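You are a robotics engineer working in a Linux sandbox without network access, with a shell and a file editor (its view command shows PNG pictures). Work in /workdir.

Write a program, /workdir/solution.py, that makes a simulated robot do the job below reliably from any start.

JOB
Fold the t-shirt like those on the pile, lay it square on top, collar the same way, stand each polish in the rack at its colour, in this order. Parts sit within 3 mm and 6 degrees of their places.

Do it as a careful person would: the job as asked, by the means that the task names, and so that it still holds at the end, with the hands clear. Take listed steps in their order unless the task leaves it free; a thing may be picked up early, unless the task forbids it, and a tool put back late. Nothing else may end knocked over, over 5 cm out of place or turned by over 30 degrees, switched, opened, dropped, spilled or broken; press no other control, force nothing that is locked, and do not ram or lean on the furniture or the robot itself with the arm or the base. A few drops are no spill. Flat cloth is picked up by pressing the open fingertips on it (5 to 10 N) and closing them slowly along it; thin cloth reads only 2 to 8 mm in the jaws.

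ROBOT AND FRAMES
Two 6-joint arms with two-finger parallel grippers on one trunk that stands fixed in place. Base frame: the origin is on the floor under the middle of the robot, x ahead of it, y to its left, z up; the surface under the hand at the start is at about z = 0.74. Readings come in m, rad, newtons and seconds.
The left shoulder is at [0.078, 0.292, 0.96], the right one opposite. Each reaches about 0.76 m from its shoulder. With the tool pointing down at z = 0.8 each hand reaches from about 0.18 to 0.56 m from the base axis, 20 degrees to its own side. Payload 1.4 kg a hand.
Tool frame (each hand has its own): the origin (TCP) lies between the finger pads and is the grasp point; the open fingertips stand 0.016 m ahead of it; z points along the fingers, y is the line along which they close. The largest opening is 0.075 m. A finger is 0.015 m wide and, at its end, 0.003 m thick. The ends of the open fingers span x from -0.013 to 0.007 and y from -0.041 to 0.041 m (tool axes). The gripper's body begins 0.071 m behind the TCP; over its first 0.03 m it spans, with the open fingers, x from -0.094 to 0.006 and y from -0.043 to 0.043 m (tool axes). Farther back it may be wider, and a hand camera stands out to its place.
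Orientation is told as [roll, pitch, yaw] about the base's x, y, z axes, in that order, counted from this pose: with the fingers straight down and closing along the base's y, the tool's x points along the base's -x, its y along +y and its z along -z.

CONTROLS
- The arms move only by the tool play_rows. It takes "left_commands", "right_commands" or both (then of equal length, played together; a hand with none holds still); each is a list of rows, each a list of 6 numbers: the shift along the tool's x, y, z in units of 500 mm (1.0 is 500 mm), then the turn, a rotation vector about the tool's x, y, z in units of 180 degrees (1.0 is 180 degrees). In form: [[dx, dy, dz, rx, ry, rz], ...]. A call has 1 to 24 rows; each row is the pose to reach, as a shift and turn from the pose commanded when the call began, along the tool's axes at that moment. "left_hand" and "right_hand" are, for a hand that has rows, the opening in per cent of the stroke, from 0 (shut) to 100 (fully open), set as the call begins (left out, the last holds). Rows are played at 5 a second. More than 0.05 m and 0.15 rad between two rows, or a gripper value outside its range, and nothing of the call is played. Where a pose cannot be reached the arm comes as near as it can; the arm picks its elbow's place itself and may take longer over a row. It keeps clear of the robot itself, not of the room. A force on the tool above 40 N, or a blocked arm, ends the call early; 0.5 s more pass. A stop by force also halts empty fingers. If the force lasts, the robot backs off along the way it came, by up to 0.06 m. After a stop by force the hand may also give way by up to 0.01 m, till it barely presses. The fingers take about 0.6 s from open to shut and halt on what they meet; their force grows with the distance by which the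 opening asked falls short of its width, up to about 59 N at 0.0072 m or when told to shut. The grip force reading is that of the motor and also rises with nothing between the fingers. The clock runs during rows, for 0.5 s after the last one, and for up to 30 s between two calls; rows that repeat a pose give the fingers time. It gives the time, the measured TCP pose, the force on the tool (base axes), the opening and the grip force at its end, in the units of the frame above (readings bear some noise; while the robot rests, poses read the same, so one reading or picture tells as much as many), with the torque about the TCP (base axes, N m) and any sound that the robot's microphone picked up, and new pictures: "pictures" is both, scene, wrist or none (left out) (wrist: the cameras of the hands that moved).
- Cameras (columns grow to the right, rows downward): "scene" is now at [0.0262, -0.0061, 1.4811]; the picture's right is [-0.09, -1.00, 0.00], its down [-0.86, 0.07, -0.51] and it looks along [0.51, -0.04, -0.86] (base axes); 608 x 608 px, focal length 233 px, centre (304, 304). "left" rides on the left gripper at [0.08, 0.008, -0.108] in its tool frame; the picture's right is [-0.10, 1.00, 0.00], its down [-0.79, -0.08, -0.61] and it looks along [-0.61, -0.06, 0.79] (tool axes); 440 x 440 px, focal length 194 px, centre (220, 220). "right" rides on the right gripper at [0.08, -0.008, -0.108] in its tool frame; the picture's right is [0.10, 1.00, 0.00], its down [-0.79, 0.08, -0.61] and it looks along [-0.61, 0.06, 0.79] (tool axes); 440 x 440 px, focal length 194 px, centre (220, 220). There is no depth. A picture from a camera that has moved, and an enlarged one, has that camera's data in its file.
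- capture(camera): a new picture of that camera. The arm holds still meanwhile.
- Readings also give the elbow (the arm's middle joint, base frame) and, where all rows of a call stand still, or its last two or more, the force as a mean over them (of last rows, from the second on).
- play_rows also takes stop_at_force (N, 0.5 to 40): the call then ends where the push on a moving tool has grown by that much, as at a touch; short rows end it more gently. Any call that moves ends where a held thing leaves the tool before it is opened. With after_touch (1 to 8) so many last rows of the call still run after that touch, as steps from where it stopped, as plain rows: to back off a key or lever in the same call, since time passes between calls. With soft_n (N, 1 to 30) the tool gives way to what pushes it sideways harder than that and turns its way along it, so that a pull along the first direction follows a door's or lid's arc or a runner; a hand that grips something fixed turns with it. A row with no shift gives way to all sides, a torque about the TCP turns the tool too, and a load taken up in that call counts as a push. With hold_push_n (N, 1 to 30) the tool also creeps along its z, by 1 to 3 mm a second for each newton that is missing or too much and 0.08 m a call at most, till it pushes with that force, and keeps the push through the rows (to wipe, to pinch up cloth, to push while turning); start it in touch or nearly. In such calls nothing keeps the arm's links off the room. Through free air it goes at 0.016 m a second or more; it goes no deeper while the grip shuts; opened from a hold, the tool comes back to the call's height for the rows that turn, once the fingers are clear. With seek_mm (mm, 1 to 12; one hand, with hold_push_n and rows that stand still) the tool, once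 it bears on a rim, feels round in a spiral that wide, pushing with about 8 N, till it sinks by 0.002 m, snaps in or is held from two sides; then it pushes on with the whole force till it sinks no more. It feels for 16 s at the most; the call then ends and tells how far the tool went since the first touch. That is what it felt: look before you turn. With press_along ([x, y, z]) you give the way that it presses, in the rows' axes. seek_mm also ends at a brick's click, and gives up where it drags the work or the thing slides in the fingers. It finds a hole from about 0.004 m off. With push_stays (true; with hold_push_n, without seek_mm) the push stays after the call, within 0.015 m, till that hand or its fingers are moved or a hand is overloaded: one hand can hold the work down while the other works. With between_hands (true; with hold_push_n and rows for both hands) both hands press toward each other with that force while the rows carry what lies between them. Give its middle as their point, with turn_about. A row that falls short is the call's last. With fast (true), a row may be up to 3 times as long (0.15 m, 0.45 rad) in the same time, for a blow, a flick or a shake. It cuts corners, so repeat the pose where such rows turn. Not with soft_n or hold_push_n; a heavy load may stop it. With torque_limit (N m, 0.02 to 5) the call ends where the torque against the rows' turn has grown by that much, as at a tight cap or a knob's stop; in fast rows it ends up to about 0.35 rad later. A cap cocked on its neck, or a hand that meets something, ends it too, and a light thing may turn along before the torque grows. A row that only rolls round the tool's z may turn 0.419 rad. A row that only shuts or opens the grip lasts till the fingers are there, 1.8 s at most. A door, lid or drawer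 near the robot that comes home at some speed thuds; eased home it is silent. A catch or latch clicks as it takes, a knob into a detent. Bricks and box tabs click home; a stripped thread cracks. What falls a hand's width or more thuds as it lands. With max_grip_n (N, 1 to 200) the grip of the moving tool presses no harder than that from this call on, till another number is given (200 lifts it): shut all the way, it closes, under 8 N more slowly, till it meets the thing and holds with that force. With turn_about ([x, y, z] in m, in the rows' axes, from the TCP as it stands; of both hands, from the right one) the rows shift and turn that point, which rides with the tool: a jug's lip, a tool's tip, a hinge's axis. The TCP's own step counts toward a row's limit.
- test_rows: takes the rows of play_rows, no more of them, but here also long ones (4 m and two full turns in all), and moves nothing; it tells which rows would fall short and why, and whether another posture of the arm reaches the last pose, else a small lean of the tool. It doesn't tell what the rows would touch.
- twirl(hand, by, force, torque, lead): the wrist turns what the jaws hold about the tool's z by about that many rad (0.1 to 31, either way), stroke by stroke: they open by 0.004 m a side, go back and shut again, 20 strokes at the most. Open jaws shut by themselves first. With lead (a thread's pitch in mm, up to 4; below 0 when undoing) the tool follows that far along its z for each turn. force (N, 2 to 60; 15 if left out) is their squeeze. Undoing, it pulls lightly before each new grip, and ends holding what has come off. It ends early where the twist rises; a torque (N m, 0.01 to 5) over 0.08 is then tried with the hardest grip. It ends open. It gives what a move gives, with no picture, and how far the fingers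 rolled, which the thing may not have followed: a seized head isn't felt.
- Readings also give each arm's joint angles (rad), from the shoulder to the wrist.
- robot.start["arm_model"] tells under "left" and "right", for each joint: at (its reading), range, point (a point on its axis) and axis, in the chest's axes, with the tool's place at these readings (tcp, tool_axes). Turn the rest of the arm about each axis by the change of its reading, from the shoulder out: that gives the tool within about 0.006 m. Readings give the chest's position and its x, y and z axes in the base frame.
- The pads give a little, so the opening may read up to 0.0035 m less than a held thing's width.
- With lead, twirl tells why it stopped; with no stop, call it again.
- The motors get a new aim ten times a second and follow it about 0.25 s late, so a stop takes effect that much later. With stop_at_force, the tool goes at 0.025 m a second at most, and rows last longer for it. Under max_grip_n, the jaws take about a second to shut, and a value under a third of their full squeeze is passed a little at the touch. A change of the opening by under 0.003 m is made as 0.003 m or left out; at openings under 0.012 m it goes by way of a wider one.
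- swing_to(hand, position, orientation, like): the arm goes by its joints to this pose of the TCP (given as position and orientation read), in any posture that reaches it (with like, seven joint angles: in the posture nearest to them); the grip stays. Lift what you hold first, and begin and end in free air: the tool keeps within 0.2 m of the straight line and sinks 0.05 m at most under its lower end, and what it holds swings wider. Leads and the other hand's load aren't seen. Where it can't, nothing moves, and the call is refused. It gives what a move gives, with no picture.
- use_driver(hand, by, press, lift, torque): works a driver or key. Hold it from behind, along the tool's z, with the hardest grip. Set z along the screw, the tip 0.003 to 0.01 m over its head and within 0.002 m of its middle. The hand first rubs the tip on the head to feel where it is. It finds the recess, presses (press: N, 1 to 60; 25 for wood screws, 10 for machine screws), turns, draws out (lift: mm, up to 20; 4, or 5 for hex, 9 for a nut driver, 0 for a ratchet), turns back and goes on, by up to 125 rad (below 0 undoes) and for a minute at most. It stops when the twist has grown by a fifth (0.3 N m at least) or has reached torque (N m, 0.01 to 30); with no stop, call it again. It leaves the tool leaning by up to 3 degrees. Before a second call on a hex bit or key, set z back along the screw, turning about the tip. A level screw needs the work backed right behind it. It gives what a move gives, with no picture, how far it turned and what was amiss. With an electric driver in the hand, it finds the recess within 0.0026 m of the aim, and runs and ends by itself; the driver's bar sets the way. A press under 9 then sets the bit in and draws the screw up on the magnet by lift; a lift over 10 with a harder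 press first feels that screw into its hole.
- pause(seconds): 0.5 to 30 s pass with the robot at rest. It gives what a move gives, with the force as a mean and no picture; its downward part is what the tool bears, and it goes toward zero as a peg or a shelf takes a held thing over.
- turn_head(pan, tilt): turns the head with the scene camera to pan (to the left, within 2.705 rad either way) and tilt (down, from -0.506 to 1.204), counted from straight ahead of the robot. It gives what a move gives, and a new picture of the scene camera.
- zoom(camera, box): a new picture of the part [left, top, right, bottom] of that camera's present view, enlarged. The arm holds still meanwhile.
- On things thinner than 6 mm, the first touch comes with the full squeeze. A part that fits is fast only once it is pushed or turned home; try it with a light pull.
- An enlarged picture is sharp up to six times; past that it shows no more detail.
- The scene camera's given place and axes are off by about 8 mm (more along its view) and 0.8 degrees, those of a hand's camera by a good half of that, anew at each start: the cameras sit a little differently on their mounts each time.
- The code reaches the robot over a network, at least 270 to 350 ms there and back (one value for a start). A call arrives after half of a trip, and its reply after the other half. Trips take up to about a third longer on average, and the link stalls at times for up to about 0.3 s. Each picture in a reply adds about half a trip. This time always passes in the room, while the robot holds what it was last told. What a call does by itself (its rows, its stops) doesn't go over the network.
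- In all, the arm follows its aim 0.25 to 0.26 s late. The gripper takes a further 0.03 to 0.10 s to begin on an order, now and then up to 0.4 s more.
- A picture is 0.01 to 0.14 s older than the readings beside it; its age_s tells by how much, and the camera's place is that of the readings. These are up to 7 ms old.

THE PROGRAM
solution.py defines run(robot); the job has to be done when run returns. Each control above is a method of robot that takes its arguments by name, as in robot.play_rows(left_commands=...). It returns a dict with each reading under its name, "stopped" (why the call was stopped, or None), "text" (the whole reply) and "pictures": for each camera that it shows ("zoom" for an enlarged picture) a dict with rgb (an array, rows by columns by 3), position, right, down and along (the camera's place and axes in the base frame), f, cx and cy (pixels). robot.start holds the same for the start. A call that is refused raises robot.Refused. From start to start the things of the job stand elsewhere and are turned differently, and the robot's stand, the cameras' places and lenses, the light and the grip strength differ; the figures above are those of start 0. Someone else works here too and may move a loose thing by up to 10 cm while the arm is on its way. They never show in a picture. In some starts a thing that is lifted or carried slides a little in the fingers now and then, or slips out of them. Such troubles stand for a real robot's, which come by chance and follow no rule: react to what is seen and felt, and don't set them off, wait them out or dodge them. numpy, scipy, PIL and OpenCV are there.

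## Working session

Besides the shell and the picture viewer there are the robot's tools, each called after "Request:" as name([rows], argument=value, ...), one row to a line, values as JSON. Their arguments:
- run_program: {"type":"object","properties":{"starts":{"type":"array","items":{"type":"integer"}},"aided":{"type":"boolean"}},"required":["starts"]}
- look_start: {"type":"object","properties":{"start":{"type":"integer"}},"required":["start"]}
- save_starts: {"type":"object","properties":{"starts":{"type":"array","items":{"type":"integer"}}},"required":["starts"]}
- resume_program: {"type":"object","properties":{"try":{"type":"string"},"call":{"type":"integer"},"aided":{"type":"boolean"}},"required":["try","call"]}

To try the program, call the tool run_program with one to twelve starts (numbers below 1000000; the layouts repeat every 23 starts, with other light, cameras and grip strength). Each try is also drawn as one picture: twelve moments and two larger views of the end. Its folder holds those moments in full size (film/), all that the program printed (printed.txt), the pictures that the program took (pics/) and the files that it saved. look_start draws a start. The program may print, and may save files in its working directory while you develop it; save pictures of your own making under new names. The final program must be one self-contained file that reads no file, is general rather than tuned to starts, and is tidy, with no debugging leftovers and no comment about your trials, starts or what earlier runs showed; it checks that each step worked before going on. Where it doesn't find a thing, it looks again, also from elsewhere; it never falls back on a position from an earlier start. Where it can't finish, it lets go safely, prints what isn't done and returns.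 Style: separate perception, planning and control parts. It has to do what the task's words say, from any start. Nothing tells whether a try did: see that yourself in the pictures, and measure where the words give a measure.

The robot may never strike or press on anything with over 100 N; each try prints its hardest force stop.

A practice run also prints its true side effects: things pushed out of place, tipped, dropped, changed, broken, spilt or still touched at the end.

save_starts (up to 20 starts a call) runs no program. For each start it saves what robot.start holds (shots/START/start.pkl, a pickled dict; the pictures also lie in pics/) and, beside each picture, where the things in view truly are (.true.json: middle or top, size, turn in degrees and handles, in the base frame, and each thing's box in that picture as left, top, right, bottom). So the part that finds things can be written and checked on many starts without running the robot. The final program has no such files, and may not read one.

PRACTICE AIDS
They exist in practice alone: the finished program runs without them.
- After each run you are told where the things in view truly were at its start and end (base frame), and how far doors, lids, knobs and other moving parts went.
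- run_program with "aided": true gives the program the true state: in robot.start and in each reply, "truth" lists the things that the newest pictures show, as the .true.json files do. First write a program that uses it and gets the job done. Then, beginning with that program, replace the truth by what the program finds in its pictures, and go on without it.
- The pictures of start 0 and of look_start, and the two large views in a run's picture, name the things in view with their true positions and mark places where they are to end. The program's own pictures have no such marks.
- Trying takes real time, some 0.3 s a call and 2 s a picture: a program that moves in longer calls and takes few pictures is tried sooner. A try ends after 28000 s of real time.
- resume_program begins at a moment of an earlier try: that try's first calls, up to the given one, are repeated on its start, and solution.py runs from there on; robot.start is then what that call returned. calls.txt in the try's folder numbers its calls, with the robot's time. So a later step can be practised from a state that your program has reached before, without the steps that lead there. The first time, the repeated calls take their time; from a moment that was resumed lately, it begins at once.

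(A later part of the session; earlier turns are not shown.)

View /workdir/m.png

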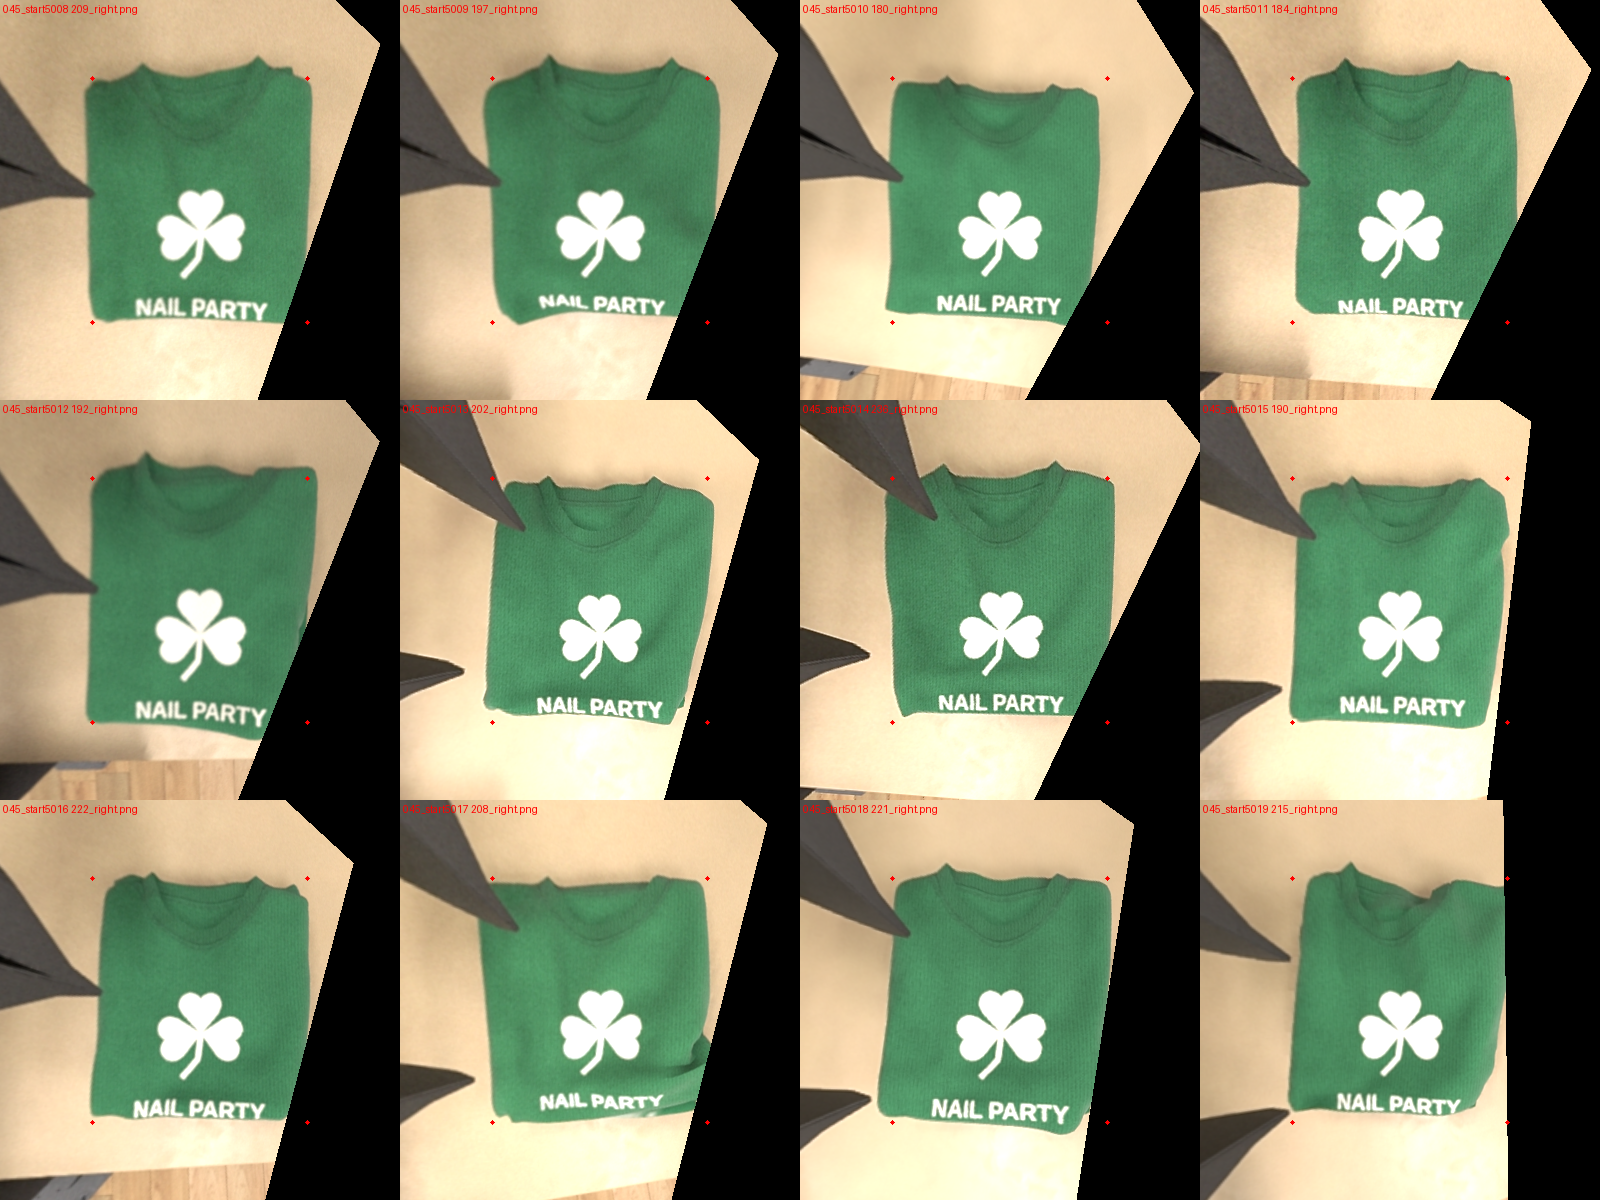

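```bash
cd /workdir; cat src/c_planning.py
```

```text
# ======================================================================================
# Planning
# ======================================================================================
PARKED = {"left": ((0.25, 0.58, 0.93), attitude(56, 5 * unit(56))),
          "right": ((0.16, -0.64, 0.93), attitude(-74, 5 * unit(-74)))}
CALIBRATION_VIEWS = {  # place, heading, tilt and its direction: the shirt is seen from all of them
    "left": [((0.36, 0.05, 0.90), -45, 0, 0), ((0.30, 0.12, 1.05), -40, 12, -40), ((0.33, -0.1, 0.84), 0, 15, -55),
             ((0.5, -0.12, 0.84), -45, 42, -45), ((0.58, 0.05, 0.86), -100, 22, -30)],
    "right": [((0.36, -0.2, 0.90), 20, 0, 0), ((0.45, 0.0, 0.86), -50, 5, 35), ((0.55, -0.1, 0.84), 22, 30, 22),
              ((0.6, -0.28, 0.86), 90, 15, 0), ((0.30, -0.25, 1.05), 20, 12, 20)]}
POLISH_VIEWS = ((0.26, 0.2, 1.0), 5), ((0.3, 0.45, 1.0), -35)
HALF_FOLD_PLACE = Frame((0.50, -0.065), 72)   # within both hands' reach, as is the pile's place beside it
PILE_STAGE, STAGE_LEEWAY, HOME_LEEWAY = Frame((0.405, -0.348), 82), (0.027, 0.018, 11), (0.018, 0.018, 8)


def by_hand(steps):
    return {hand: [step[hand] for step in steps] for hand in steps[0]}


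class HalfFold:
    """Both hands pinch the shirt's waist, lift it so that its halves hang back to back, and lay it down."""
    OPENING, INSET, WAIST_LINE, HANG, TAUT = 0.05, 0.035, 0.245, 0.265, 0.002

    def __init__(self, models, shirt, goal):
        self.models, self.goal = models, goal
        self.line, self.spread = shirt.frame.moved(self.WAIST_LINE), shirt.width / 2 - self.INSET

    def hands(self, line, height, taut=TAUT, lean=0.0, level=False):
        poses = {}
        for hand, side in zip(HANDS, (1, -1)):
            place = at_height(line.point(0, side * (self.spread + taut)), TABLE + height)
            axes = attitude(line.angle - 90, lean * line.ahead * (hand == "right"))
            poses[hand] = self.models[hand].nearest(place, axes, 0.495, level)
        return poses

    def pinch(self):
        return self.hands(self.line, 0.002, taut=0.0, level=True)

    def vary(self, hands):
        """The grips stay where they are, as the fold depends on them."""

    def lift(self):
        top, start = self.line.moved(0.06), self.goal.moved(PILE_LENGTH / 2 + self.OPENING / 2)
        return by_hand([self.hands(self.line.towards(top, t), 0.03 + 0.27 * t) for t in (0.1, 0.4, 0.7, 1)]
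                       + [self.hands(Frame(top.towards(start, t * t).origin, top.towards(start, t).angle), 0.3)
                          for t in np.linspace(0.125, 1, 8)])

    def lay(self):
        return by_hand([self.hands(self.goal.moved(PILE_LENGTH * (0.5 - t) + self.OPENING / 2),
                                   self.HANG + (0.012 - self.HANG) * t, lean=28 * t) for t in np.linspace(0, 1, 9)])

    def leave(self):
        fold = self.goal.moved(self.OPENING / 2 - PILE_LENGTH / 2)
        return by_hand([self.hands(fold.moved(-back), up, lean=28) for back, up in ((0.025, 0.045), (0.04, 0.12))])


class SideFold:
    """Both hands pinch the half-folded shirt along its left fold line and lift it, so that the left
    side hangs behind the rest. Lowered onto the pile in a zigzag, the right side goes under first."""
    OPENING, LINE, TAUT, HANG, AHEAD = 0.072, 0.11, 0.007, 0.38, 0.01
    LEFT_GRIPS, RIGHT_GRIP, MARGIN = (0.067, 0.08), -0.1, 0.014  # the left hand keeps this far inside the cloth's end
    LEAN, TOE_IN, CANT, SKEW, TAPER = 20, 20, 3, 3, -2
    GRIP_TO_MIDDLE, YIELD = 0.08, 0.6  # the cloth planned between them, and the share of any more that is let out
    BEND, END = np.array([-0.1055, 0.193]), np.array([0.085, 0.015])  # of the zigzag: left of and over the pile's top

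    def __init__(self, models, half, pile):
        self.models, self.pile = models, pile.moved(self.AHEAD)
        self.line = half.frame.moved(self.RIGHT_GRIP, self.LINE, self.TAPER).moved(-self.RIGHT_GRIP)
        end = half.end_at(self.LINE + FULL_OPENING / 2)
        self.grips = {"left": np.clip(end - self.MARGIN, *self.LEFT_GRIPS), "right": self.RIGHT_GRIP}
        self.slack = dict.fromkeys(HANDS, 0.0)
        log('GRIP', round(end, 3), self.grips)  #DBG

    def allow_for(self, middle, tips):
        """Allows for more or less cloth than planned between each hand's tips and the shirt's middle line."""
        for hand in HANDS:
            more = middle.to_local(tips[hand])[1] - self.GRIP_TO_MIDDLE
            self.slack[hand] = np.clip(self.YIELD * more, -0.008, 0.014)

    def hands(self, line, z, carried=1.0, done=0.0):
        poses = {}
        for hand, side in zip(HANDS, (1, -1)):
            ahead, slack = self.grips[hand] + side * self.TAUT * (carried > 0), self.slack[hand]
            place = at_height(line.point(ahead, slack * done), z + slack * (1 - done))
            heading = line.angle + (180 if hand == "left" else -10 * carried)
            cant = self.CANT if hand == "left" and not carried else 0
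            axes = attitude(heading, -side * self.TOE_IN * line.ahead - (self.LEAN * done + cant) * line.left)
            poses[hand] = self.models[hand].nearest(place, axes, 0.503 if hand == "left" else 0.495, not carried)
        return poses

    def line_at(self, left, done=0.0):
        """The hands' line over the pile. Its stiff, folded end is kept farther out till the last stroke is done."""
        return self.pile.moved(self.grips["left"], left, self.SKEW * (1 - done)).moved(-self.grips["left"])

    def over_pile(self, left, height, done=0.0):
        return self.hands(self.line_at(left, done), PILE_TOP + height, done=done)

    def pinch(self):
        """The left hand is canted, so that its outer finger bears hard enough to hold the lower layer too."""
        return self.hands(self.line, TABLE + 0.004, carried=0.0)

    def vary(self, hands):
        """Moves these hands' grips a little farther from the cloth's ends."""
        for hand in hands:
            self.grips[hand] *= 0.88

    def lift(self):
        top, start = self.line.moved(0, -0.08), self.line_at(self.BEND[0] + self.HANG - self.BEND[1])
        rise = PILE_TOP + self.HANG - TABLE
        up = [self.hands(self.line.towards(top, t), TABLE + rise * t, 0.01) for t in (0.1, 0.3, 0.5, 0.7, 0.9)]
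        return by_hand(up + [self.hands(top.towards(start, t), TABLE + rise, t) for t in (0.25, 0.5, 0.75, 1)])

    def lay(self):
        there = [self.BEND + t * (self.HANG - self.BEND[1]) for t in (0.75, 0.5, 0.25, 0)]
        back = [(*(self.BEND + t * (self.END - self.BEND)), t) for t in np.linspace(0.1, 1, 10)]
        return by_hand([self.over_pile(*step) for step in there + back])

    def leave(self):
        line, z = self.pile.moved(0, self.END[0]), PILE_TOP + self.END[1]
        steps = (0, 0.012, 0.018), (0.004, 0.022, 0.036), (0.015, 0.024, 0.07), (0.03, 0.024, 0.11)
        return by_hand([self.hands(line.moved(ahead, out), z + up, done=1.0) for ahead, out, up in steps])


class Pusher:
    """Plans how the fingertips push the pile by its lower shirt.

    A steady push moves the pile along an arc, and each arc needs one line of force. Places of the
    pile are rows of x, y and angle here.
    """
    # The straight part of each side: its inward normal, its distance from the middle, and its two ends.
    SIDES = np.array([(-3, 0.121, -0.062, 0.052), (87, 0.104, -0.055, 0.07),
                      (180, 0.114, -0.057, 0.05), (270, 0.098, -0.07, 0.06)])
    LEVER_SQUARED, SLANT, STANDOFF, CLEARANCE, LONGEST, DRAG = 0.008, 13, 0.033, 0.004, 0.15, 1.4
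    GRIPPER = np.array([(x, side * (0.003 + 0.34 * back), -back) for back in np.arange(0, 0.071, 0.005)
                        for x in (0.007, -0.009 - 0.65 * back) for side in (-1, 1)]
                       + [(x, y, -0.087) for x in (0.006, -0.094) for y in (-0.043, 0.043)]
                       + [(x, y, -0.115) for x in (0.06, 0.1) for y in (-0.025, 0.025)])
    BULGES = [LENS] + [(x, y, -0.1) for x in (-0.086, -0.002) for y in (-0.042, 0.042)]  # kept from the robot's plate

    def __init__(self, arm, loaded, table_edge, keep_out=None):
        self.arm, self.table_edge, self.keep_out = arm, table_edge, keep_out
        self.random = np.random.default_rng(0)
        stances = [self.stance(turn, upright + tilt, side_tilt, loaded)
                   for turn, upright in ((180, 0), (90, 19), (-90, 19), (0, 33)) for tilt in (11, 4, 0, -6, -13, -20)
                   for side_tilt in (0, -10, 10, -20, 20, -28, 28, -36, 36, -44, 44)]
        self.stances = sorted((stance for stance in stances if stance.cost < 0.3), key=lambda stance: stance.cost)
        self.costs = np.array([stance.cost for stance in self.stances] + [np.inf])
        self.bulges = np.array([[(stance.offset + stance.axes @ point)[:2] for stance in self.stances]
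                                for point in self.BULGES]).transpose(0, 2, 1)
        self.opened = np.array([stance.opening > 0 for stance in self.stances])
        self.sides = np.c_[self.SIDES, np.zeros(4)]  # with what each has come to cost
        contacts = arm.waist[:2] + np.arange(0.15, 0.75, 0.01)[:, None, None] * unit(0)
        self.reachable = np.stack([arm.reaches(*self.pose(contacts, np.arange(0, 360, 5), stance), 0.492)
                                   for stance in self.stances], -1)

    def stance(self, turn, tilt, side_tilt, loaded):
        """How the hand stands for a push along x: turned, tilted away from the pile and tilted along its side."""
        slope = np.tan(np.radians([tilt, side_tilt]))
        axes = attitude(turn, np.degrees(np.arctan(length(slope))) * slope / (length(slope) + 1e-9))
        points = self.GRIPPER @ axes.T
        height = points[:, 2] - points[:, 2].min() + self.CLEARANCE
        touching = np.where(height < self.CLEARANCE + 0.004, points[:, 0], -1).argmax()
        overhang = points[(height > 0.028) & (height < (0.09 if loaded else 0.045)), 0].max() - points[touching, 0]
        jaws_level = turn % 180 == 0 and side_tilt == 0
        cost = ((30 * max(0, overhang + 0.004) if loaded else 12 * max(0, overhang + 0.001)) + 0.001 * abs(side_tilt)
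                + 0.0003 * abs(tilt) + 0.06 * (not jaws_level) + (height[-8:].min() < 0.02))
        offset = -np.r_[points[touching, :2] * (1, not jaws_level), points[:, 2].min() - self.CLEARANCE]
        return Stance(cost, axes, offset, FULL_OPENING * jaws_level)

    @staticmethod
    def pose(contact, normal, stance):
        turn = turned(np.eye(3), np.multiply.outer(np.radians(normal), UP))
        return at_height(contact, TABLE) + turn @ stance.offset, turn @ stance.axes

    @staticmethod
    def along(starts, ends, share):
        """Where the pile is after a share of the arcs from starts to ends."""
        shift, turn = ends[..., :2] - starts[..., :2], wrap(ends[..., 2] - starts[..., 2])
        chord = length(shift) * share * np.sinc(turn * share / 360) / np.sinc(turn / 360)
        return at_height(starts[..., :2] + chord[..., None] * unit(bearing(shift) + turn * (share - 1) / 2),
                         starts[..., 2] + turn * share)

    def lines(self, starts, ends):
        """For each arc: the side that is pushed, the slant of the force, and where along the side it bears."""
        shift, turn = ends[..., :2] - starts[..., :2], wrap(ends[..., 2] - starts[..., 2])
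        direction = bearing(shift) - turn / 2 - starts[..., 2]
        side = self.sides[np.rint(direction / 90).astype(int) % 4]
        slant = wrap(direction - side[..., 0])
        lever = self.LEVER_SQUARED * 2 * np.sin(np.radians(turn / 2)) / (length(shift) + 1e-6)
        return side, slant, -(lever + side[..., 1] * np.sin(np.radians(slant))) / np.cos(np.radians(slant))

    @staticmethod
    def contact(places, side, offset, standoff=0.0):
        normal = places[..., 2] + side[..., 0]
        back = (side[..., 1] + standoff)[..., None] * unit(normal)
        return places[..., :2] - back + offset[..., None] * unit(normal + 90), normal

    @staticmethod
    def straddled(side, offset):
        """Where along a side open jaws stand to bear at an offset."""
        return np.clip(offset, side[..., 2] + 0.03, side[..., 3] - 0.03)

    def usable(self, contact, normal):
        """For each contact, which stances the arm can take there without meeting the robot's plate."""
        out = contact - self.arm.waist[:2]
        usable = self.reachable[np.clip(np.rint(100 * length(out) - 15), 0, 59).astype(int),
                                np.rint((normal - bearing(out)) / 5).astype(int) % 72]
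        near = np.nonzero((contact[:, 0] < 0.36) & usable.any(1))[0]
        usable[near] &= ~at_plate(contact[near, :1] + unit(-normal[near]) @ self.bulges,
                                  contact[near, 1:] + unit(90 - normal[near]) @ self.bulges, TABLE).any(0)
        return usable

    def trespass(self, places, contact):
        """How far the pile comes too near the table's edges, or it or the fingers the shirt."""
        worst = np.maximum(0, np.maximum(self.table_edge + 0.13 - places[:, 0], -0.625 - places[:, 1]))
        if self.keep_out:
            extent = abs(unit(places[:, 2] - self.keep_out.angle)) @ [PILE_LENGTH / 2, PILE_WIDTH / 2]
            worst = np.maximum(worst, self.keep_out.to_local(places)[:, 0] + extent)
            worst = np.maximum(worst, self.keep_out.to_local(contact)[:, 0] + 0.04)
        return worst

    def rated(self, starts, ends):
        """The cost of each arc, and the best stance for it."""
        starts, ends = np.broadcast_arrays(starts, ends)
        costs, choices = np.full(starts.shape[:-1], np.inf), np.zeros(starts.shape[:-1], int)
        side, slant, offset = self.lines(starts, ends)
        room = np.minimum(offset - side[..., 2], side[..., 3] - offset)
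        possible = (abs(slant) < self.SLANT) & (room > 0)
        starts, ends, side, slant, offset, room = (part[possible] for part in (starts, ends, side, slant, offset, room))
        usable, off_limits = True, 0.0
        for share, standoff in ((0, self.STANDOFF), (0, 0), (0.33, 0), (0.67, 0), (1, 0), (1, self.STANDOFF / 2)):
            places = self.along(starts, ends, share)
            contact, normal = self.contact(places, side, offset, standoff)
            middle, _ = self.contact(places, side, self.straddled(side, offset), standoff)
            usable = usable & np.where(self.opened, self.usable(middle, normal), self.usable(contact, normal))
            past_edge = self.table_edge + 0.005 + FULL_OPENING / 2 * abs(unit(normal)[:, 1]) - middle[:, 0]
            off_limits = np.maximum(off_limits, np.maximum(past_edge, self.trespass(places, contact) if share else 0))
        choices[possible] = np.where(usable.any(1), usable.argmax(1), -1)
        costs[possible] = (0.1 + length(ends[:, :2] - starts[:, :2]) + self.costs[choices[possible]] + 10 * off_limits
                           + 0.08 * (slant / self.SLANT) ** 2 + 3 * np.maximum(0, 0.015 - room) + side[:, 4])
        return costs, choices

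    def neighbours(self, place, backwards):
        """Places that one push leads to from a place, or from which one leads there."""
        chord = 0.012 * 25 ** self.random.random(24000)
        others = place + np.c_[chord[:, None] * unit(360 * self.random.random(24000)),
                               600 * chord * self.random.uniform(-1, 1, 24000)]
        return others[(self.rated(others, place) if backwards else self.rated(place, others))[0] < 1]

    def improved(self, here, plans, berth):
        """The cost and the first place of the best plan that is found round some with equally many pushes."""
        for spread in (0.02, 0.012, 0.007, 0.004, 0.002, 0.0):
            miss = berth.miss(plans[:, -1])
            costs = self.rated(np.insert(plans[:, :-1], 0, here, 1), plans)[0].sum(1)
            costs += np.where(miss < 0.6, 0.1 * miss, np.inf)
            best = plans[costs.argsort()[:30]]
            steps = self.random.normal(size=(60,) + best.shape) * (spread, spread, 400 * spread)
            plans = np.concatenate([best, *(best + steps * (self.random.random(steps.shape[:-1] + (1,)) < 0.7))])
        return costs.min(), best[0, 0]

    def next_place(self, here, berth):
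        """Where the first push of the cheapest plan of up to three leads, or None."""
        firsts, lasts = self.neighbours(here, False), self.neighbours(berth.middle, True)
        ends = berth.middle + self.random.uniform(-0.6, 0.6, (1000, 1, 3)) * berth.leeway
        halfway = np.concatenate([firsts, lasts, [here]])[:, None]
        detours = np.stack(np.broadcast_arrays(np.r_[firsts[:200], [here]][:, None], np.r_[lasts[:150], [here]]), 2)
        options = [self.improved(here, plans, berth) for plans in (
            ends, np.insert(halfway, 1, berth.middle, 1), np.insert(detours.reshape(-1, 2, 3), 2, berth.middle, 1))]
        cost, place = min(options, key=lambda option: option[0])
        self.last_plan = [round(o[0], 3) for o in options] + [9]  #DBG
        return place if cost < np.inf else None

    def next_push(self, pile, berth):
        """The next push, cut short if it is too long to be foreseen well, or None."""
        there = self.next_place(pile.row, berth)
        if there is None:
            return None
        side, slant, offset = self.lines(pile.row, there)
        stance = self.stances[self.rated(pile.row[None], there)[1][0]]
        turn = np.radians(wrap(there[2] - pile.angle))
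        sweep = np.sqrt(length(there[:2] - pile.origin) ** 2 + self.LEVER_SQUARED * turn ** 2)
        share = 1 / np.ceil(sweep / (self.LONGEST + stance.opening * 2))
        places = self.along(pile.row, there, np.linspace(0, share, 2 + int(share * sweep / 0.015)))
        if stance.opening:
            offset = self.straddled(side, offset)
        self.last_plan += [side[0], round(float(slant)), round(float(offset), 3), places[-1]]  #DBG
        poses, clear = (list(zip(*self.pose(*self.contact(places, side, offset, standoff), stance)))
                        for standoff in (0.0, self.STANDOFF))
        braced = self.arm.pressing(poses[0], at_height(self.DRAG * unit(pile.angle + side[0]), 0.0))
        outcomes = [Frame(place, place[2]) for place in places]
        return Push(poses, clear, stance.opening, (braced[0] - poses[0][0])[2], outcomes)

    def learn(self, push, pile):
        """If a push has hardly moved the pile, other sides of it are preferred from now on."""
        start, end = push.outcomes[0], push.outcomes[-1]
        if length(pile.origin - start.origin) < 0.3 * length(end.origin - start.origin):
            self.sides[self.sides[:, 0] == self.lines(start.row, end.row)[0][0], 4] += 0.15


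Stance = collections.namedtuple("Stance", "cost axes offset opening")
Push = collections.namedtuple("Push", "poses clear opening lift outcomes")


class Berth:
    """Where the pile is wanted, with the leeway in x, y and angle."""

    def __init__(self, frame, leeway):
        self.middle, self.leeway = frame.row, np.array(leeway)

    def miss(self, places):
        """How far off places are, as a share of the leeway."""
        return length(wrap(places - self.middle) / self.leeway)


def view_of(arm, place, height, turn):
    """A pose in which the hand's camera looks down on a place from a height above the table, past the fingers."""
    heading = arm.bearing(place) + turn
    for inward in np.arange(0.0, 0.4, 0.02):
        lens = at_height(place - inward * unit(arm.bearing(place)), TABLE + height)
        lean = np.degrees(np.arctan2(inward, height))
        axes = tilted(attitude(heading, -10 * unit(heading)), lean * unit(arm.bearing(place)))
        if arm.reaches(lens - axes @ LENS, axes, 0.49):
            return lens - axes @ LENS, axes
    raise Trouble(f"the {arm.hand} hand cannot get a view of {np.round(place, 2)}")
```

```bash
cd /workdir; cat src/d_control.py
```

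```text
# ======================================================================================
# Control
# ======================================================================================
LONGEST_ROW, WIDEST_ROW, ROWS_A_CALL = 0.046, 0.14, 24


class Arms:
    """Moves the hands through true poses and keeps track of what they were last told."""

    def __init__(self, robot):
        self.robot, self.reply = robot, robot.start
        self.models = {hand: Arm(hand) for hand in HANDS}
        self.told = {hand: self.reading(hand) for hand in HANDS}
        self.colours = {}

    def reading(self, hand):
        axes = Rotation.from_euler("xyz", self.reply[hand + "_orientation"]).as_matrix() @ TOOL_DOWN
        return np.array(self.reply[hand + "_position"]) + TIP * axes[:, 2], axes

    def pose(self, hand):
        return self.models[hand].true(self.reading(hand))

    def aim(self, hand):
        return self.models[hand].true(self.told[hand])

    def gap(self, hand):
        return self.reply[hand + "_finger_gap"]

    def squeeze(self, hand):
        return self.reply[hand + "_finger_force"]

    def rows(self, hand, readings):
        start, frame = backed(self.told[hand], TIP)
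        return [np.r_[frame.T @ (backed(reading, TIP)[0] - start) / 0.5,
                      Rotation.from_matrix(frame.T @ reading[1]).as_rotvec() / np.pi].tolist() for reading in readings]

    def play(self, readings, opening=None, **options):
        """One call, with one row for each pose as the arms read it. Tells whether it ran to its end."""
        for hand in readings:
            options[hand + "_commands"] = self.rows(hand, readings[hand])
            if opening is not None:
                options[hand + "_hand"] = float(np.clip(100 * opening / FULL_OPENING, 0, 100))
        self.reply = self.robot.play_rows(**options)
        done = not self.reply["stopped"] and "out of reach" not in self.reply["text"]
        if not done:
            self.reply = self.robot.pause(seconds=1.0)
        for hand in readings:
            self.told[hand] = readings[hand][-1] if done else self.reading(hand)
        return done

    def between(self, way, step):
        """Fills in a way of poses for one hand or two, so that no row is too long."""
        rows = {hand: [self.told[hand]] for hand in way}
        for poses in zip(*way.values()):
            goals = {hand: self.models[hand].reading(pose) for hand, pose in zip(way, poses)}
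            legs = {hand: (goals[hand][0] - rows[hand][-1][0], turn_between(rows[hand][-1][1], goals[hand][1]))
                    for hand in way}
            count = int(np.ceil(max(1e-6, *(max(length(shift) / step, length(turn) / WIDEST_ROW,
                                                (length(shift) + TIP * length(turn)) / 0.0495)
                                            for shift, turn in legs.values()))))
            for hand, (shift, turn) in legs.items():
                place, axes = rows[hand][-1]
                rows[hand] += [(place + shift * i / count, turned(axes, turn * i / count)) for i in range(1, count + 1)]
        return {hand: rows[hand][1:] for hand in way}

    def follow(self, way, step=LONGEST_ROW, opening=None, pictures=None, **options):
        """Goes straight from pose to pose. Tells whether it got to the last one."""
        rows = self.between(way, step)
        count = len(next(iter(rows.values())))
        for first in range(0, count, ROWS_A_CALL):
            if pictures and first + ROWS_A_CALL >= count:
                options["pictures"] = pictures
            part = {hand: rows[hand][first:first + ROWS_A_CALL] for hand in rows}
            if not self.play(part, opening if first == 0 else None, **options):
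                return False
        return True

    def swing(self, starts, goals):
        """The way from starts to goals on which the arms turn about their upright axes. It begins and ends gently."""
        waists = {hand: self.models[hand].waist for hand in goals}
        ends = {hand: (posture(waists[hand], *starts[hand]), posture(waists[hand], *goals[hand])) for hand in goals}

        def way(shares):
            return {hand: [pose_of(waists[hand], start + (end - start) * share) for share in shares]
                    for hand, (start, end) in ends.items()}

        pace = max(max(length(a[0] - b[0]) / LONGEST_ROW, length(turn_between(a[1], b[1])) / WIDEST_ROW)
                   for poses in way(np.linspace(0, 1, 9)).values() for a, b in zip(poses, poses[1:]))
        rising = np.minimum(np.arange(1, int(8.5 * pace) + 5), 4)
        speeds = np.minimum(rising, rising[::-1])
        return way(speeds.cumsum() / speeds.sum())

    def travel(self, *legs, opening=None):
        """Swings through free air to one set of poses after the other; if two hands get stuck, one at a time."""
        def go(legs):
            starts = {hand: self.aim(hand) for hand in legs[0]}
            ways = [self.swing(*pair) for pair in zip([starts, *legs], legs)]
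            return self.follow({hand: sum((way[hand] for way in ways), []) for hand in starts}, opening=opening)

        for _ in range(3):
            if go(legs):
                return
            for hand in legs[0]:
                go([{hand: legs[0][hand]}])
        raise Trouble("an arm could not get to where it was sent")

    def stay(self, hands, rows=1, opening=None, **options):
        return self.play({hand: [self.told[hand]] * rows for hand in hands}, opening, **options)

    def settle(self, hand, pose):
        """Goes slowly to a pose. Gives by how much it had to aim sideways of it for the soft arm to get there."""
        self.follow({hand: [pose] * 3}, 0.006)
        off = (pose[0] - self.pose(hand)[0]) * (1, 1, 0)
        if not 0.0015 < length(off) < 0.008:
            return np.zeros(3)
        self.follow({hand: [(pose[0] + off, pose[1])] * 3})
        return off

    def press(self, poses, force):
        """Brings the fingertips down on whatever lies at poses and bears on it with force (N)."""
        bearing_down = {hand: [self.models[hand].pressing(pose, -force * UP)] * 4 for hand, pose in poses.items()}
        self.follow({hand: [raised(pose, 0.005), raised(pose, -0.006)] + bearing_down[hand]
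                     for hand, pose in poses.items()}, step=0.02)

    def shove(self, hand, poses, lift):
        """Pushes through poses a few at a time, and varies the lift of its aim so that the fingertips keep their
        height. Gives the last pose that it got to: it stops where they catch on the table or climb on the load."""
        for last in [*range(0, len(poses) - 1, 3), len(poses) - 1]:
            part = poses[max(0, (last - 1) // 3 * 3 + 1):last + 1]
            if not self.follow({hand: [raised(pose, lift) for pose in part]}, 0.017):
                return max(0, last - 2)
            short = poses[last][0] - self.pose(hand)[0]
            log('SHORT', (1000 * short).round(1), round(1000 * lift, 1))  #DBG
            if short[2] < -0.008:
                return last
            lift = np.clip(lift + short[2] * (0.7 if short[2] < 0 else 0.2), -0.008, 0.008)
        onward = normalised((poses[-1][0] - poses[-2][0]) * (1, 1, 0))
        if short @ onward > 0.004:
            self.follow({hand: [raised((poses[-1][0] + min(short @ onward, 0.015) * onward, poses[-1][1]), lift)]})
        return last

    def level_with(self, hand, height):
        """The pose straight over or under the hand at a height over the table."""
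        place, axes = self.aim(hand)
        return self.models[hand].nearest(at_height(place[:2], TABLE + height), axes, 0.49)

    def rise(self, hands, height):
        self.travel({hand: self.level_with(hand, height) for hand in hands})

    def look(self, hand, pose=None):
        """A picture from the hand's camera, taken at a pose or where the hand is."""
        if pose:
            self.travel({hand: pose})
        self.stay([hand], pictures="wrist")
        return self.view(hand, self.reply["pictures"][hand])

    def close_up(self, hand, point, reach):
        """An enlarged picture from the hand's camera of what is within reach of a point."""
        view = self.view(hand, self.reply["pictures"][hand])
        half = int(np.clip(view.focal * reach / length(point - view.position), 30, 220))
        column, row = np.clip(view.pixels(point), half, view.rgb.shape[0] - half).astype(int).tolist()
        reply = self.robot.zoom(camera=hand, box=[column - half, row - half, column + half, row + half])
        return self.view(hand, reply["pictures"]["zoom"])

    def view(self, hand, data):
        picture = Picture(data, self.colours[hand])
        return picture.corrected(self.models[hand].camera_error(self.reading(hand), picture.position))

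    def park(self, *hands):
        self.travel({hand: self.models[hand].nearest(*PARKED[hand]) for hand in hands})

    def withdraw(self):
        """Sets down whatever the hands hold, lets go of it and takes them out of the way."""
        holding = [hand for hand in HANDS if self.squeeze(hand) > 5 and self.gap(hand) > 0.0008]
        if holding:
            with contextlib.suppress(Trouble, self.robot.Refused):
                self.follow({hand: [self.level_with(hand, 0.036)] for hand in holding}, 0.015)
            self.stay(holding, 3, opening=0.028)
        for hand in HANDS:
            with contextlib.suppress(Trouble, self.robot.Refused):
                self.rise([hand], max(0.17, self.pose(hand)[0][2] - TABLE))
                self.park(hand)


class Head:
    """Takes pictures of the table with the head camera."""
    DIRECTIONS = ((-0.15, 1.05), (0.2, 0.95), (-0.5, 0.95))

    def __init__(self, robot):
        self.robot = robot
        self.colour = self.error = self.whole = None

    def face_table(self):
        self.turn(*self.DIRECTIONS[0])

    def turn(self, pan, tilt):
        data = self.robot.turn_head(pan=pan, tilt=tilt)["pictures"]["scene"]
        self.colour = table_colour(data)
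        self.error = head_camera_error(Picture(data, self.colour))
        self.whole = Picture(data, self.colour).corrected(self.error)

    def look(self, middle, reach):
        """An enlarged picture of the table within reach of a place."""
        pixels = self.whole.pixels(at_height(np.asarray(middle) + reach * unit(np.arange(0, 360, 30)), TABLE + 0.02))
        size = self.whole.rgb.shape[0]
        half = int(min(np.ptp(pixels, axis=0).max(), size) / 2)
        column, row = np.clip((pixels.min(0) + pixels.max(0)) / 2, half, size - half).astype(int).tolist()
        reply = self.robot.zoom(camera="scene", box=[column - half, row - half, column + half, row + half])
        return Picture(reply["pictures"]["zoom"], self.colour).corrected(self.error)

    def looks(self, middle, reach):
        """Pictures of a place with the head turned this way and that, for as long as they are asked for."""
        yield self.look(middle, reach)
        for direction in self.DIRECTIONS[::-1]:
            self.turn(*direction)
            yield self.look(middle, reach + 0.04)
```

```bash
cd /workdir; cat src/e_job.py; cat src/e_run.py
```

```text
# ======================================================================================
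# The job
# ======================================================================================
class Folder:
    """Folds the shirt onto the pile."""
    PRESS, LAYER = 8, 0.0016

    def __init__(self, arms, head):
        self.arms, self.head = arms, head
        self.shirt = self.half = self.mark = self.pile = self.home = None
        self.loaded = self.neat = False

    def find_shirt(self):
        """Measures the flat shirt, and gives the picture that shows it."""
        self.arms.park(*HANDS)
        middle = (0.5, -0.14)
        for picture in self.head.looks(middle, 0.42):
            with contextlib.suppress(Trouble):
                self.shirt = Shirt(picture, find_garment(picture, middle, (0.36, 0.4), CLOTH_TOP))
                log('SHIRT', self.shirt.frame, self.shirt.width, self.shirt.length)  #DBG
                if abs(self.shirt.length - SHIRT_LENGTH) < 0.035 and abs(self.shirt.width - SHIRT_WIDTH) < 0.035:
                    return picture
        raise Trouble("no flat shirt is in sight")

    def calibrate_arm(self, hand, target):
        """Learns an arm's errors by looking at the flat shirt with its camera. Tells whether its views agree."""
        shots = []
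        for place, heading, tilt, towards in CALIBRATION_VIEWS[hand]:
            self.arms.travel({hand: self.arms.models[hand].nearest(place, attitude(heading, tilt * unit(towards)))})
            self.arms.stay([hand], pictures="wrist")
            shots.append((self.arms.reading(hand), self.arms.reply["pictures"][hand]))
        self.arms.park(hand)
        colour = table_colour(shots[0][1])
        model, agreement = calibrated(hand, [(reading, Picture(data, colour)) for reading, data in shots], target)
        log('CAL', hand, agreement, np.degrees(model.error[:6]).round(1), (1000 * model.error[6:]).round())  #DBG
        self.arms.models[hand], self.arms.colours[hand] = model, colour
        return agreement > 0.45

    def calibrate(self):
        picture = self.find_shirt()
        for _ in range(3):
            target, before = Target(picture, self.shirt), self.shirt.frame
            agreed = all([self.calibrate_arm(hand, target) for hand in HANDS])
            picture = self.find_shirt()
            if agreed and self.shirt.frame.near(before, 0.005, 1.5):
                return
        raise Trouble("the hands' cameras do not agree with the head's")

    def hover(self, fold, points):
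        """Brings the open fingers to just over the cloth. If cloth has left these points meanwhile, they go back."""
        poses = fold.pinch()
        above = {hand: self.arms.models[hand].nearest(*raised(pose, 0.1)) for hand, pose in poses.items()}
        self.arms.travel(above, {hand: raised(pose, 0.025) for hand, pose in poses.items()}, opening=fold.OPENING)
        if not has_moved(self.head.look(points[:, :2].mean(0), 0.38), points):
            return True
        self.arms.travel(above)
        self.arms.park(*HANDS)
        return False

    def layers(self, hand):
        """How many layers of cloth a hand has pinched up, judged by its gap as that would be at a full squeeze."""
        return (self.arms.gap(hand) - 0.00003 * (58 - self.arms.squeeze(hand))) / self.LAYER

    def pinch(self, fold, wanted, needed):
        """Pinches the cloth up with both hands; a hand that has fewer layers than wanted tries again.
        Gives the heights at which the fingertips seemed to be when they first bore on the cloth."""
        hands, heights = HANDS, {}
        for attempt in range(3):
            poses = {hand: fold.pinch()[hand] for hand in hands}
            if attempt:
                self.arms.stay(hands, 2, opening=0.028)
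                self.arms.follow({hand: [raised(self.arms.pose(hand), 0.025)] for hand in hands})
                self.arms.follow({hand: [raised(poses[hand], 0.025)] * 3 for hand in hands}, opening=fold.OPENING)
            self.arms.press(poses, self.PRESS + 2 * attempt)
            heights = heights or {hand: self.arms.pose(hand)[0][2] for hand in HANDS}
            log('PRESSED', {h: (1000 * (self.arms.pose(h)[0] - poses[h][0])).round() for h in poses})  #DBG
            self.arms.stay(hands, opening=0.0, max_grip_n=7)
            self.arms.stay(hands, opening=0.0, max_grip_n=200)
            self.arms.stay(hands, 2)
            log('LAYERS', {h: round(self.layers(h), 2) for h in HANDS})  #DBG
            hands = [hand for hand in HANDS if self.layers(hand) < wanted]
            if not hands or attempt == 2:
                break
            fold.vary(hands)
        if any(self.layers(hand) < needed for hand in HANDS):
            raise Trouble("the shirt could not be pinched up")
        return heights

    def lay_down(self, fold, step):
        """Lifts the pinched shirt, lays it down and lets go."""
        lifted = self.arms.follow(fold.lift(), 0.04) and self.arms.stay(HANDS, 3)
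        held = all(self.arms.gap(hand) > 0.0008 for hand in HANDS)
        log('HANGS', lifted, {h: round(self.layers(h), 2) for h in HANDS})  #DBG
        if isinstance(fold, SideFold): self.head.look((0.45, -0.4), 0.5)  #DBG
        self.arms.follow(fold.lay(), step)
        self.arms.stay(HANDS, 2, opening=0.028)
        if not self.arms.follow(fold.leave(), 0.03):
            self.arms.rise(HANDS, 0.17)
        if not held:
            raise Trouble("the shirt slipped out of the fingers")

    def fold_in_half(self):
        for _ in range(3):
            self.find_shirt()
            fold = HalfFold(self.arms.models, self.shirt, HALF_FOLD_PLACE)
            if self.hover(fold, self.shirt.points):
                break
        else:
            raise Trouble("the shirt does not stay in its place")
        for hand, height in self.pinch(fold, 1.4, 0.6).items():
            self.arms.models[hand].short += np.clip(TABLE + self.LAYER / 2 - height, -0.01, 0.01)
        self.lay_down(fold, 0.04)
        self.find_half()

    def find_half(self):
        """Measures the half-folded shirt and checks it."""
        self.arms.park(*HANDS)
        middle = HALF_FOLD_PLACE.origin
        for picture in self.head.looks(middle, 0.36):
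            snap(picture, 'a_half', HALF_FOLD_PLACE, 0.748, 0.3)  #DBG
            with contextlib.suppress(Trouble):
                self.half = HalfFolded(picture, find_garment(picture, middle, (0.36, 0.3), HalfFolded.TOP), self.shirt)
                log('HALF', self.half.frame, self.half.likeness, self.half.length)  #DBG
                if self.half.likeness > 0.6 and abs(self.half.length - PILE_LENGTH) < 0.05:
                    return
        raise Trouble("the shirt does not lie folded in half")

    def search_pile(self):
        """Looks for the pile all over its side of the table."""
        self.arms.park("right")
        middle = Frame((0.45, -0.5), 0)
        for picture in self.head.looks(middle.origin, 0.36):
            pile = self.mark.find(picture, middle, 0.2, 180)
            log('SEARCH', pile, self.mark.likeness)  #DBG
            if pile:
                return pile
        raise Trouble("the pile is not in sight")

    def view_pile(self, place):
        return self.arms.look("right", view_of(self.arms.models["right"], place, 0.33, 100))

    def find_pile(self, expected):
        """Looks down on the pile with the right hand's camera."""
        for _ in range(3):
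            picture = self.view_pile(expected.to_base(self.mark.offset))
            pile = self.mark.find(picture, expected, 0.07, 36)
            log('PILE', pile, 'expected', expected, self.mark.likeness)  #DBG
            if pile and length(pile.origin - expected.origin) < 0.05:
                return pile
            expected = pile or self.search_pile()
        return expected

    def push(self, push):
        """One push at the pile. Gives where that should have left it."""
        model, start, reached = self.arms.models["right"], raised(push.clear[0], push.lift), 0
        self.arms.travel({"right": model.nearest(*raised(start, 0.11))}, {"right": raised(start, 0.018)},
                         opening=push.opening)
        self.arms.follow({"right": [start]}, 0.0065)
        if self.arms.pose("right")[0][2] < start[0][2] + 0.012:
            reached = self.arms.shove("right", push.poses, push.lift)
            RECORD[-1][3]['push'] = push.poses, push.opening, self.pile.row, self.plan  #DBG
            self.arms.follow({"right": [model.nearest(*raised(push.clear[reached], 0.008))]}, 0.018)
        log('REACHED', reached, len(push.poses) - 1)  #DBG
        self.arms.rise(["right"], 0.13)
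        return push.outcomes[reached]

    def slide_pile(self, berth):
        """Pushes the pile into a berth. Gives how far off it ends, as a share of the leeway."""
        keep_out = None if self.loaded else self.half.frame.moved(-PILE_LENGTH / 2 - 0.01)
        pusher = Pusher(self.arms.models["right"], self.loaded, self.shirt.frame.origin[0] - 0.03, keep_out)
        for _ in range(9):
            push = berth.miss(self.pile.row) >= 1 and pusher.next_push(self.pile, berth)
            if not push:
                break
            log('PLAN', *pusher.last_plan); self.plan = pusher.last_plan  #DBG
            self.pile = self.find_pile(self.push(push))
            pusher.learn(push, self.pile)
        return berth.miss(self.pile.row)

    def fetch_pile(self):
        self.mark = PileMark(self.shirt.pattern, PILE_TOP - 0.003, PILE_PRINT)
        self.home = self.pile = self.find_pile(self.search_pile())
        if self.slide_pile(Berth(PILE_STAGE, STAGE_LEEWAY)) > 1.5:
            raise Trouble("the pile did not get to where both hands reach it")

    def gauge_grips(self, fold):
        """Sees by the print how far the pinch has drawn the shirt along."""
        drawn = self.half.emblem.moved(0, fold.OPENING / 2)
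        picture = self.arms.look("right")
        emblem, likeness = find_print(picture, self.shirt.pattern, drawn.origin, HalfFolded.TOP,
                                      drawn.angle + np.arange(-12, 13, 4))
        if likeness > 0.8:
            fold.allow_for(emblem.moved(0, -self.shirt.emblem[1]), {hand: self.arms.pose(hand)[0] for hand in HANDS})
        keep('gauge', self, picture, half=self.half.frame.row, tips={h: self.arms.pose(h)[0] for h in HANDS}, truth=self.arms.reply.get('truth')); log('SLACK', round(likeness, 2), 'print', (1000 * drawn.to_local(emblem.origin)).round(), round(wrap(emblem.angle - drawn.angle), 1), 'slack', *(round(1000 * fold.slack[h]) for h in HANDS), 'tips', *((1000 * self.half.frame.to_local(self.arms.pose(h)[0])).round() for h in HANDS), 'neck', [(1000 * self.half.frame.to_local(np.array(t['neck']))).round() for t in self.arms.reply.get('truth', []) if 'neck' in t])  #DBG

    def fold_onto_pile(self):
        for attempt in range(3):
            if attempt:
                self.pile = self.find_pile(self.pile)
            self.find_half()
            fold = SideFold(self.arms.models, self.half, self.pile)
            if self.hover(fold, np.r_[self.half.points, pile_points(self.pile)]):
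                break
        else:
            raise Trouble("the shirt or the pile does not stay in its place")
        self.pinch(fold, 2.5, 1.4)
        self.gauge_grips(fold)
        self.loaded = True
        self.lay_down(fold, 0.03)
        self.arms.park("left")
        self.inspect()

    def inspect(self):
        """Checks the folded shirt, and learns where its print lies on the pile."""
        expected = self.pile.to_base(PILE_PRINT)
        picture = self.view_pile(expected)
        keep('laid', self, picture, pile=self.pile.row, truth=self.arms.reply.get('truth')); snap(picture, 'c_laid', self.pile, 0.795, 0.2)  #DBG
        place = (find_emblems(picture, expected, 0.12, LAID_TOP) + [self.pile.origin])[0]
        pattern = print_pattern(picture, Frame(place, self.pile.angle), LAID_TOP)
        self.mark = PileMark(pattern, LAID_TOP, self.pile.to_local(place))
        self.neat = lies_neatly(picture, self.pile, self.shirt)
        if not self.neat:
            raise Trouble("the shirt does not lie neatly on the pile")

    def return_pile(self):
        if self.home is None:
            return
        miss = self.slide_pile(Berth(self.home, HOME_LEEWAY))
        picture = self.view_pile(self.pile.to_base(self.mark.offset))
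        self.arms.park("right")
        snap(picture, 'd_top', self.pile, 0.795, 0.2); snap(self.head.look(self.pile.origin, 0.23), 'd_end', self.pile, 0.795, 0.2)  #DBG
        if miss > 2:
            raise Trouble("the pile did not get back to its place")
        if self.neat and not lies_neatly(picture, self.pile, self.shirt):
            raise Trouble("the shirt has shifted on the pile")


def attempt(arms, goal, *steps):
    """Does steps in order and tells whether all of them worked. If one fails, the hands let go and leave."""
    try:
        for step in steps:
            step()
    except (Trouble, arms.robot.Refused, ValueError, IndexError) as trouble:
        log(traceback.format_exc())  #DBG
        print(f"Not done: {goal} ({trouble}).")
        arms.withdraw()
        return False
    print(f"Done: {goal}.")
    return True


def run(robot):
    arms = Arms(robot)
    head = Head(robot)
    folder, racker = Folder(arms, head), Racker(arms, head)
    if not attempt(arms, "getting ready", lambda: arms.park(*HANDS), head.face_table, folder.calibrate):
        print("Not done: the shirt is not folded and the polishes are not in the rack.")
        return
    attempt(arms, "making room for the shirt", racker.clear_the_way)
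    attempt(arms, "folding the shirt onto the pile", folder.fold_in_half, folder.fetch_pile, folder.fold_onto_pile)
    attempt(arms, "leaving the pile in its place", folder.return_pile)
    attempt(arms, "standing the polishes in the rack", racker.fill)
```

```bash
cd /workdir; ls runs/045_start5017 runs/045_start5017/film; cat runs/045_start5017/printed.txt; cat runs/045_start5019/printed.txt; ls runs/045_start5019/*.png
```

```text
runs/045_start5017:
calls.txt
film
film.png
pics
printed.txt
solution.py

runs/045_start5017/film:
00_0s.png
01_27s.png
02_57s.png
03_90s.png
04_116s.png
05_151s.png
06_196s.png
07_247s.png
08_314s.png
09_420s.png
10_521s.png
11_641s.png
Done: getting ready.
Done: making room for the shirt.
Done: folding the shirt onto the pile.
Done: leaving the pile in its place.
Done: standing the polishes in the rack.
Done: getting ready.
Done: making room for the shirt.
Done: folding the shirt onto the pile.
Done: leaving the pile in its place.
Done: standing the polishes in the rack.
runs/045_start5019/film.png
```

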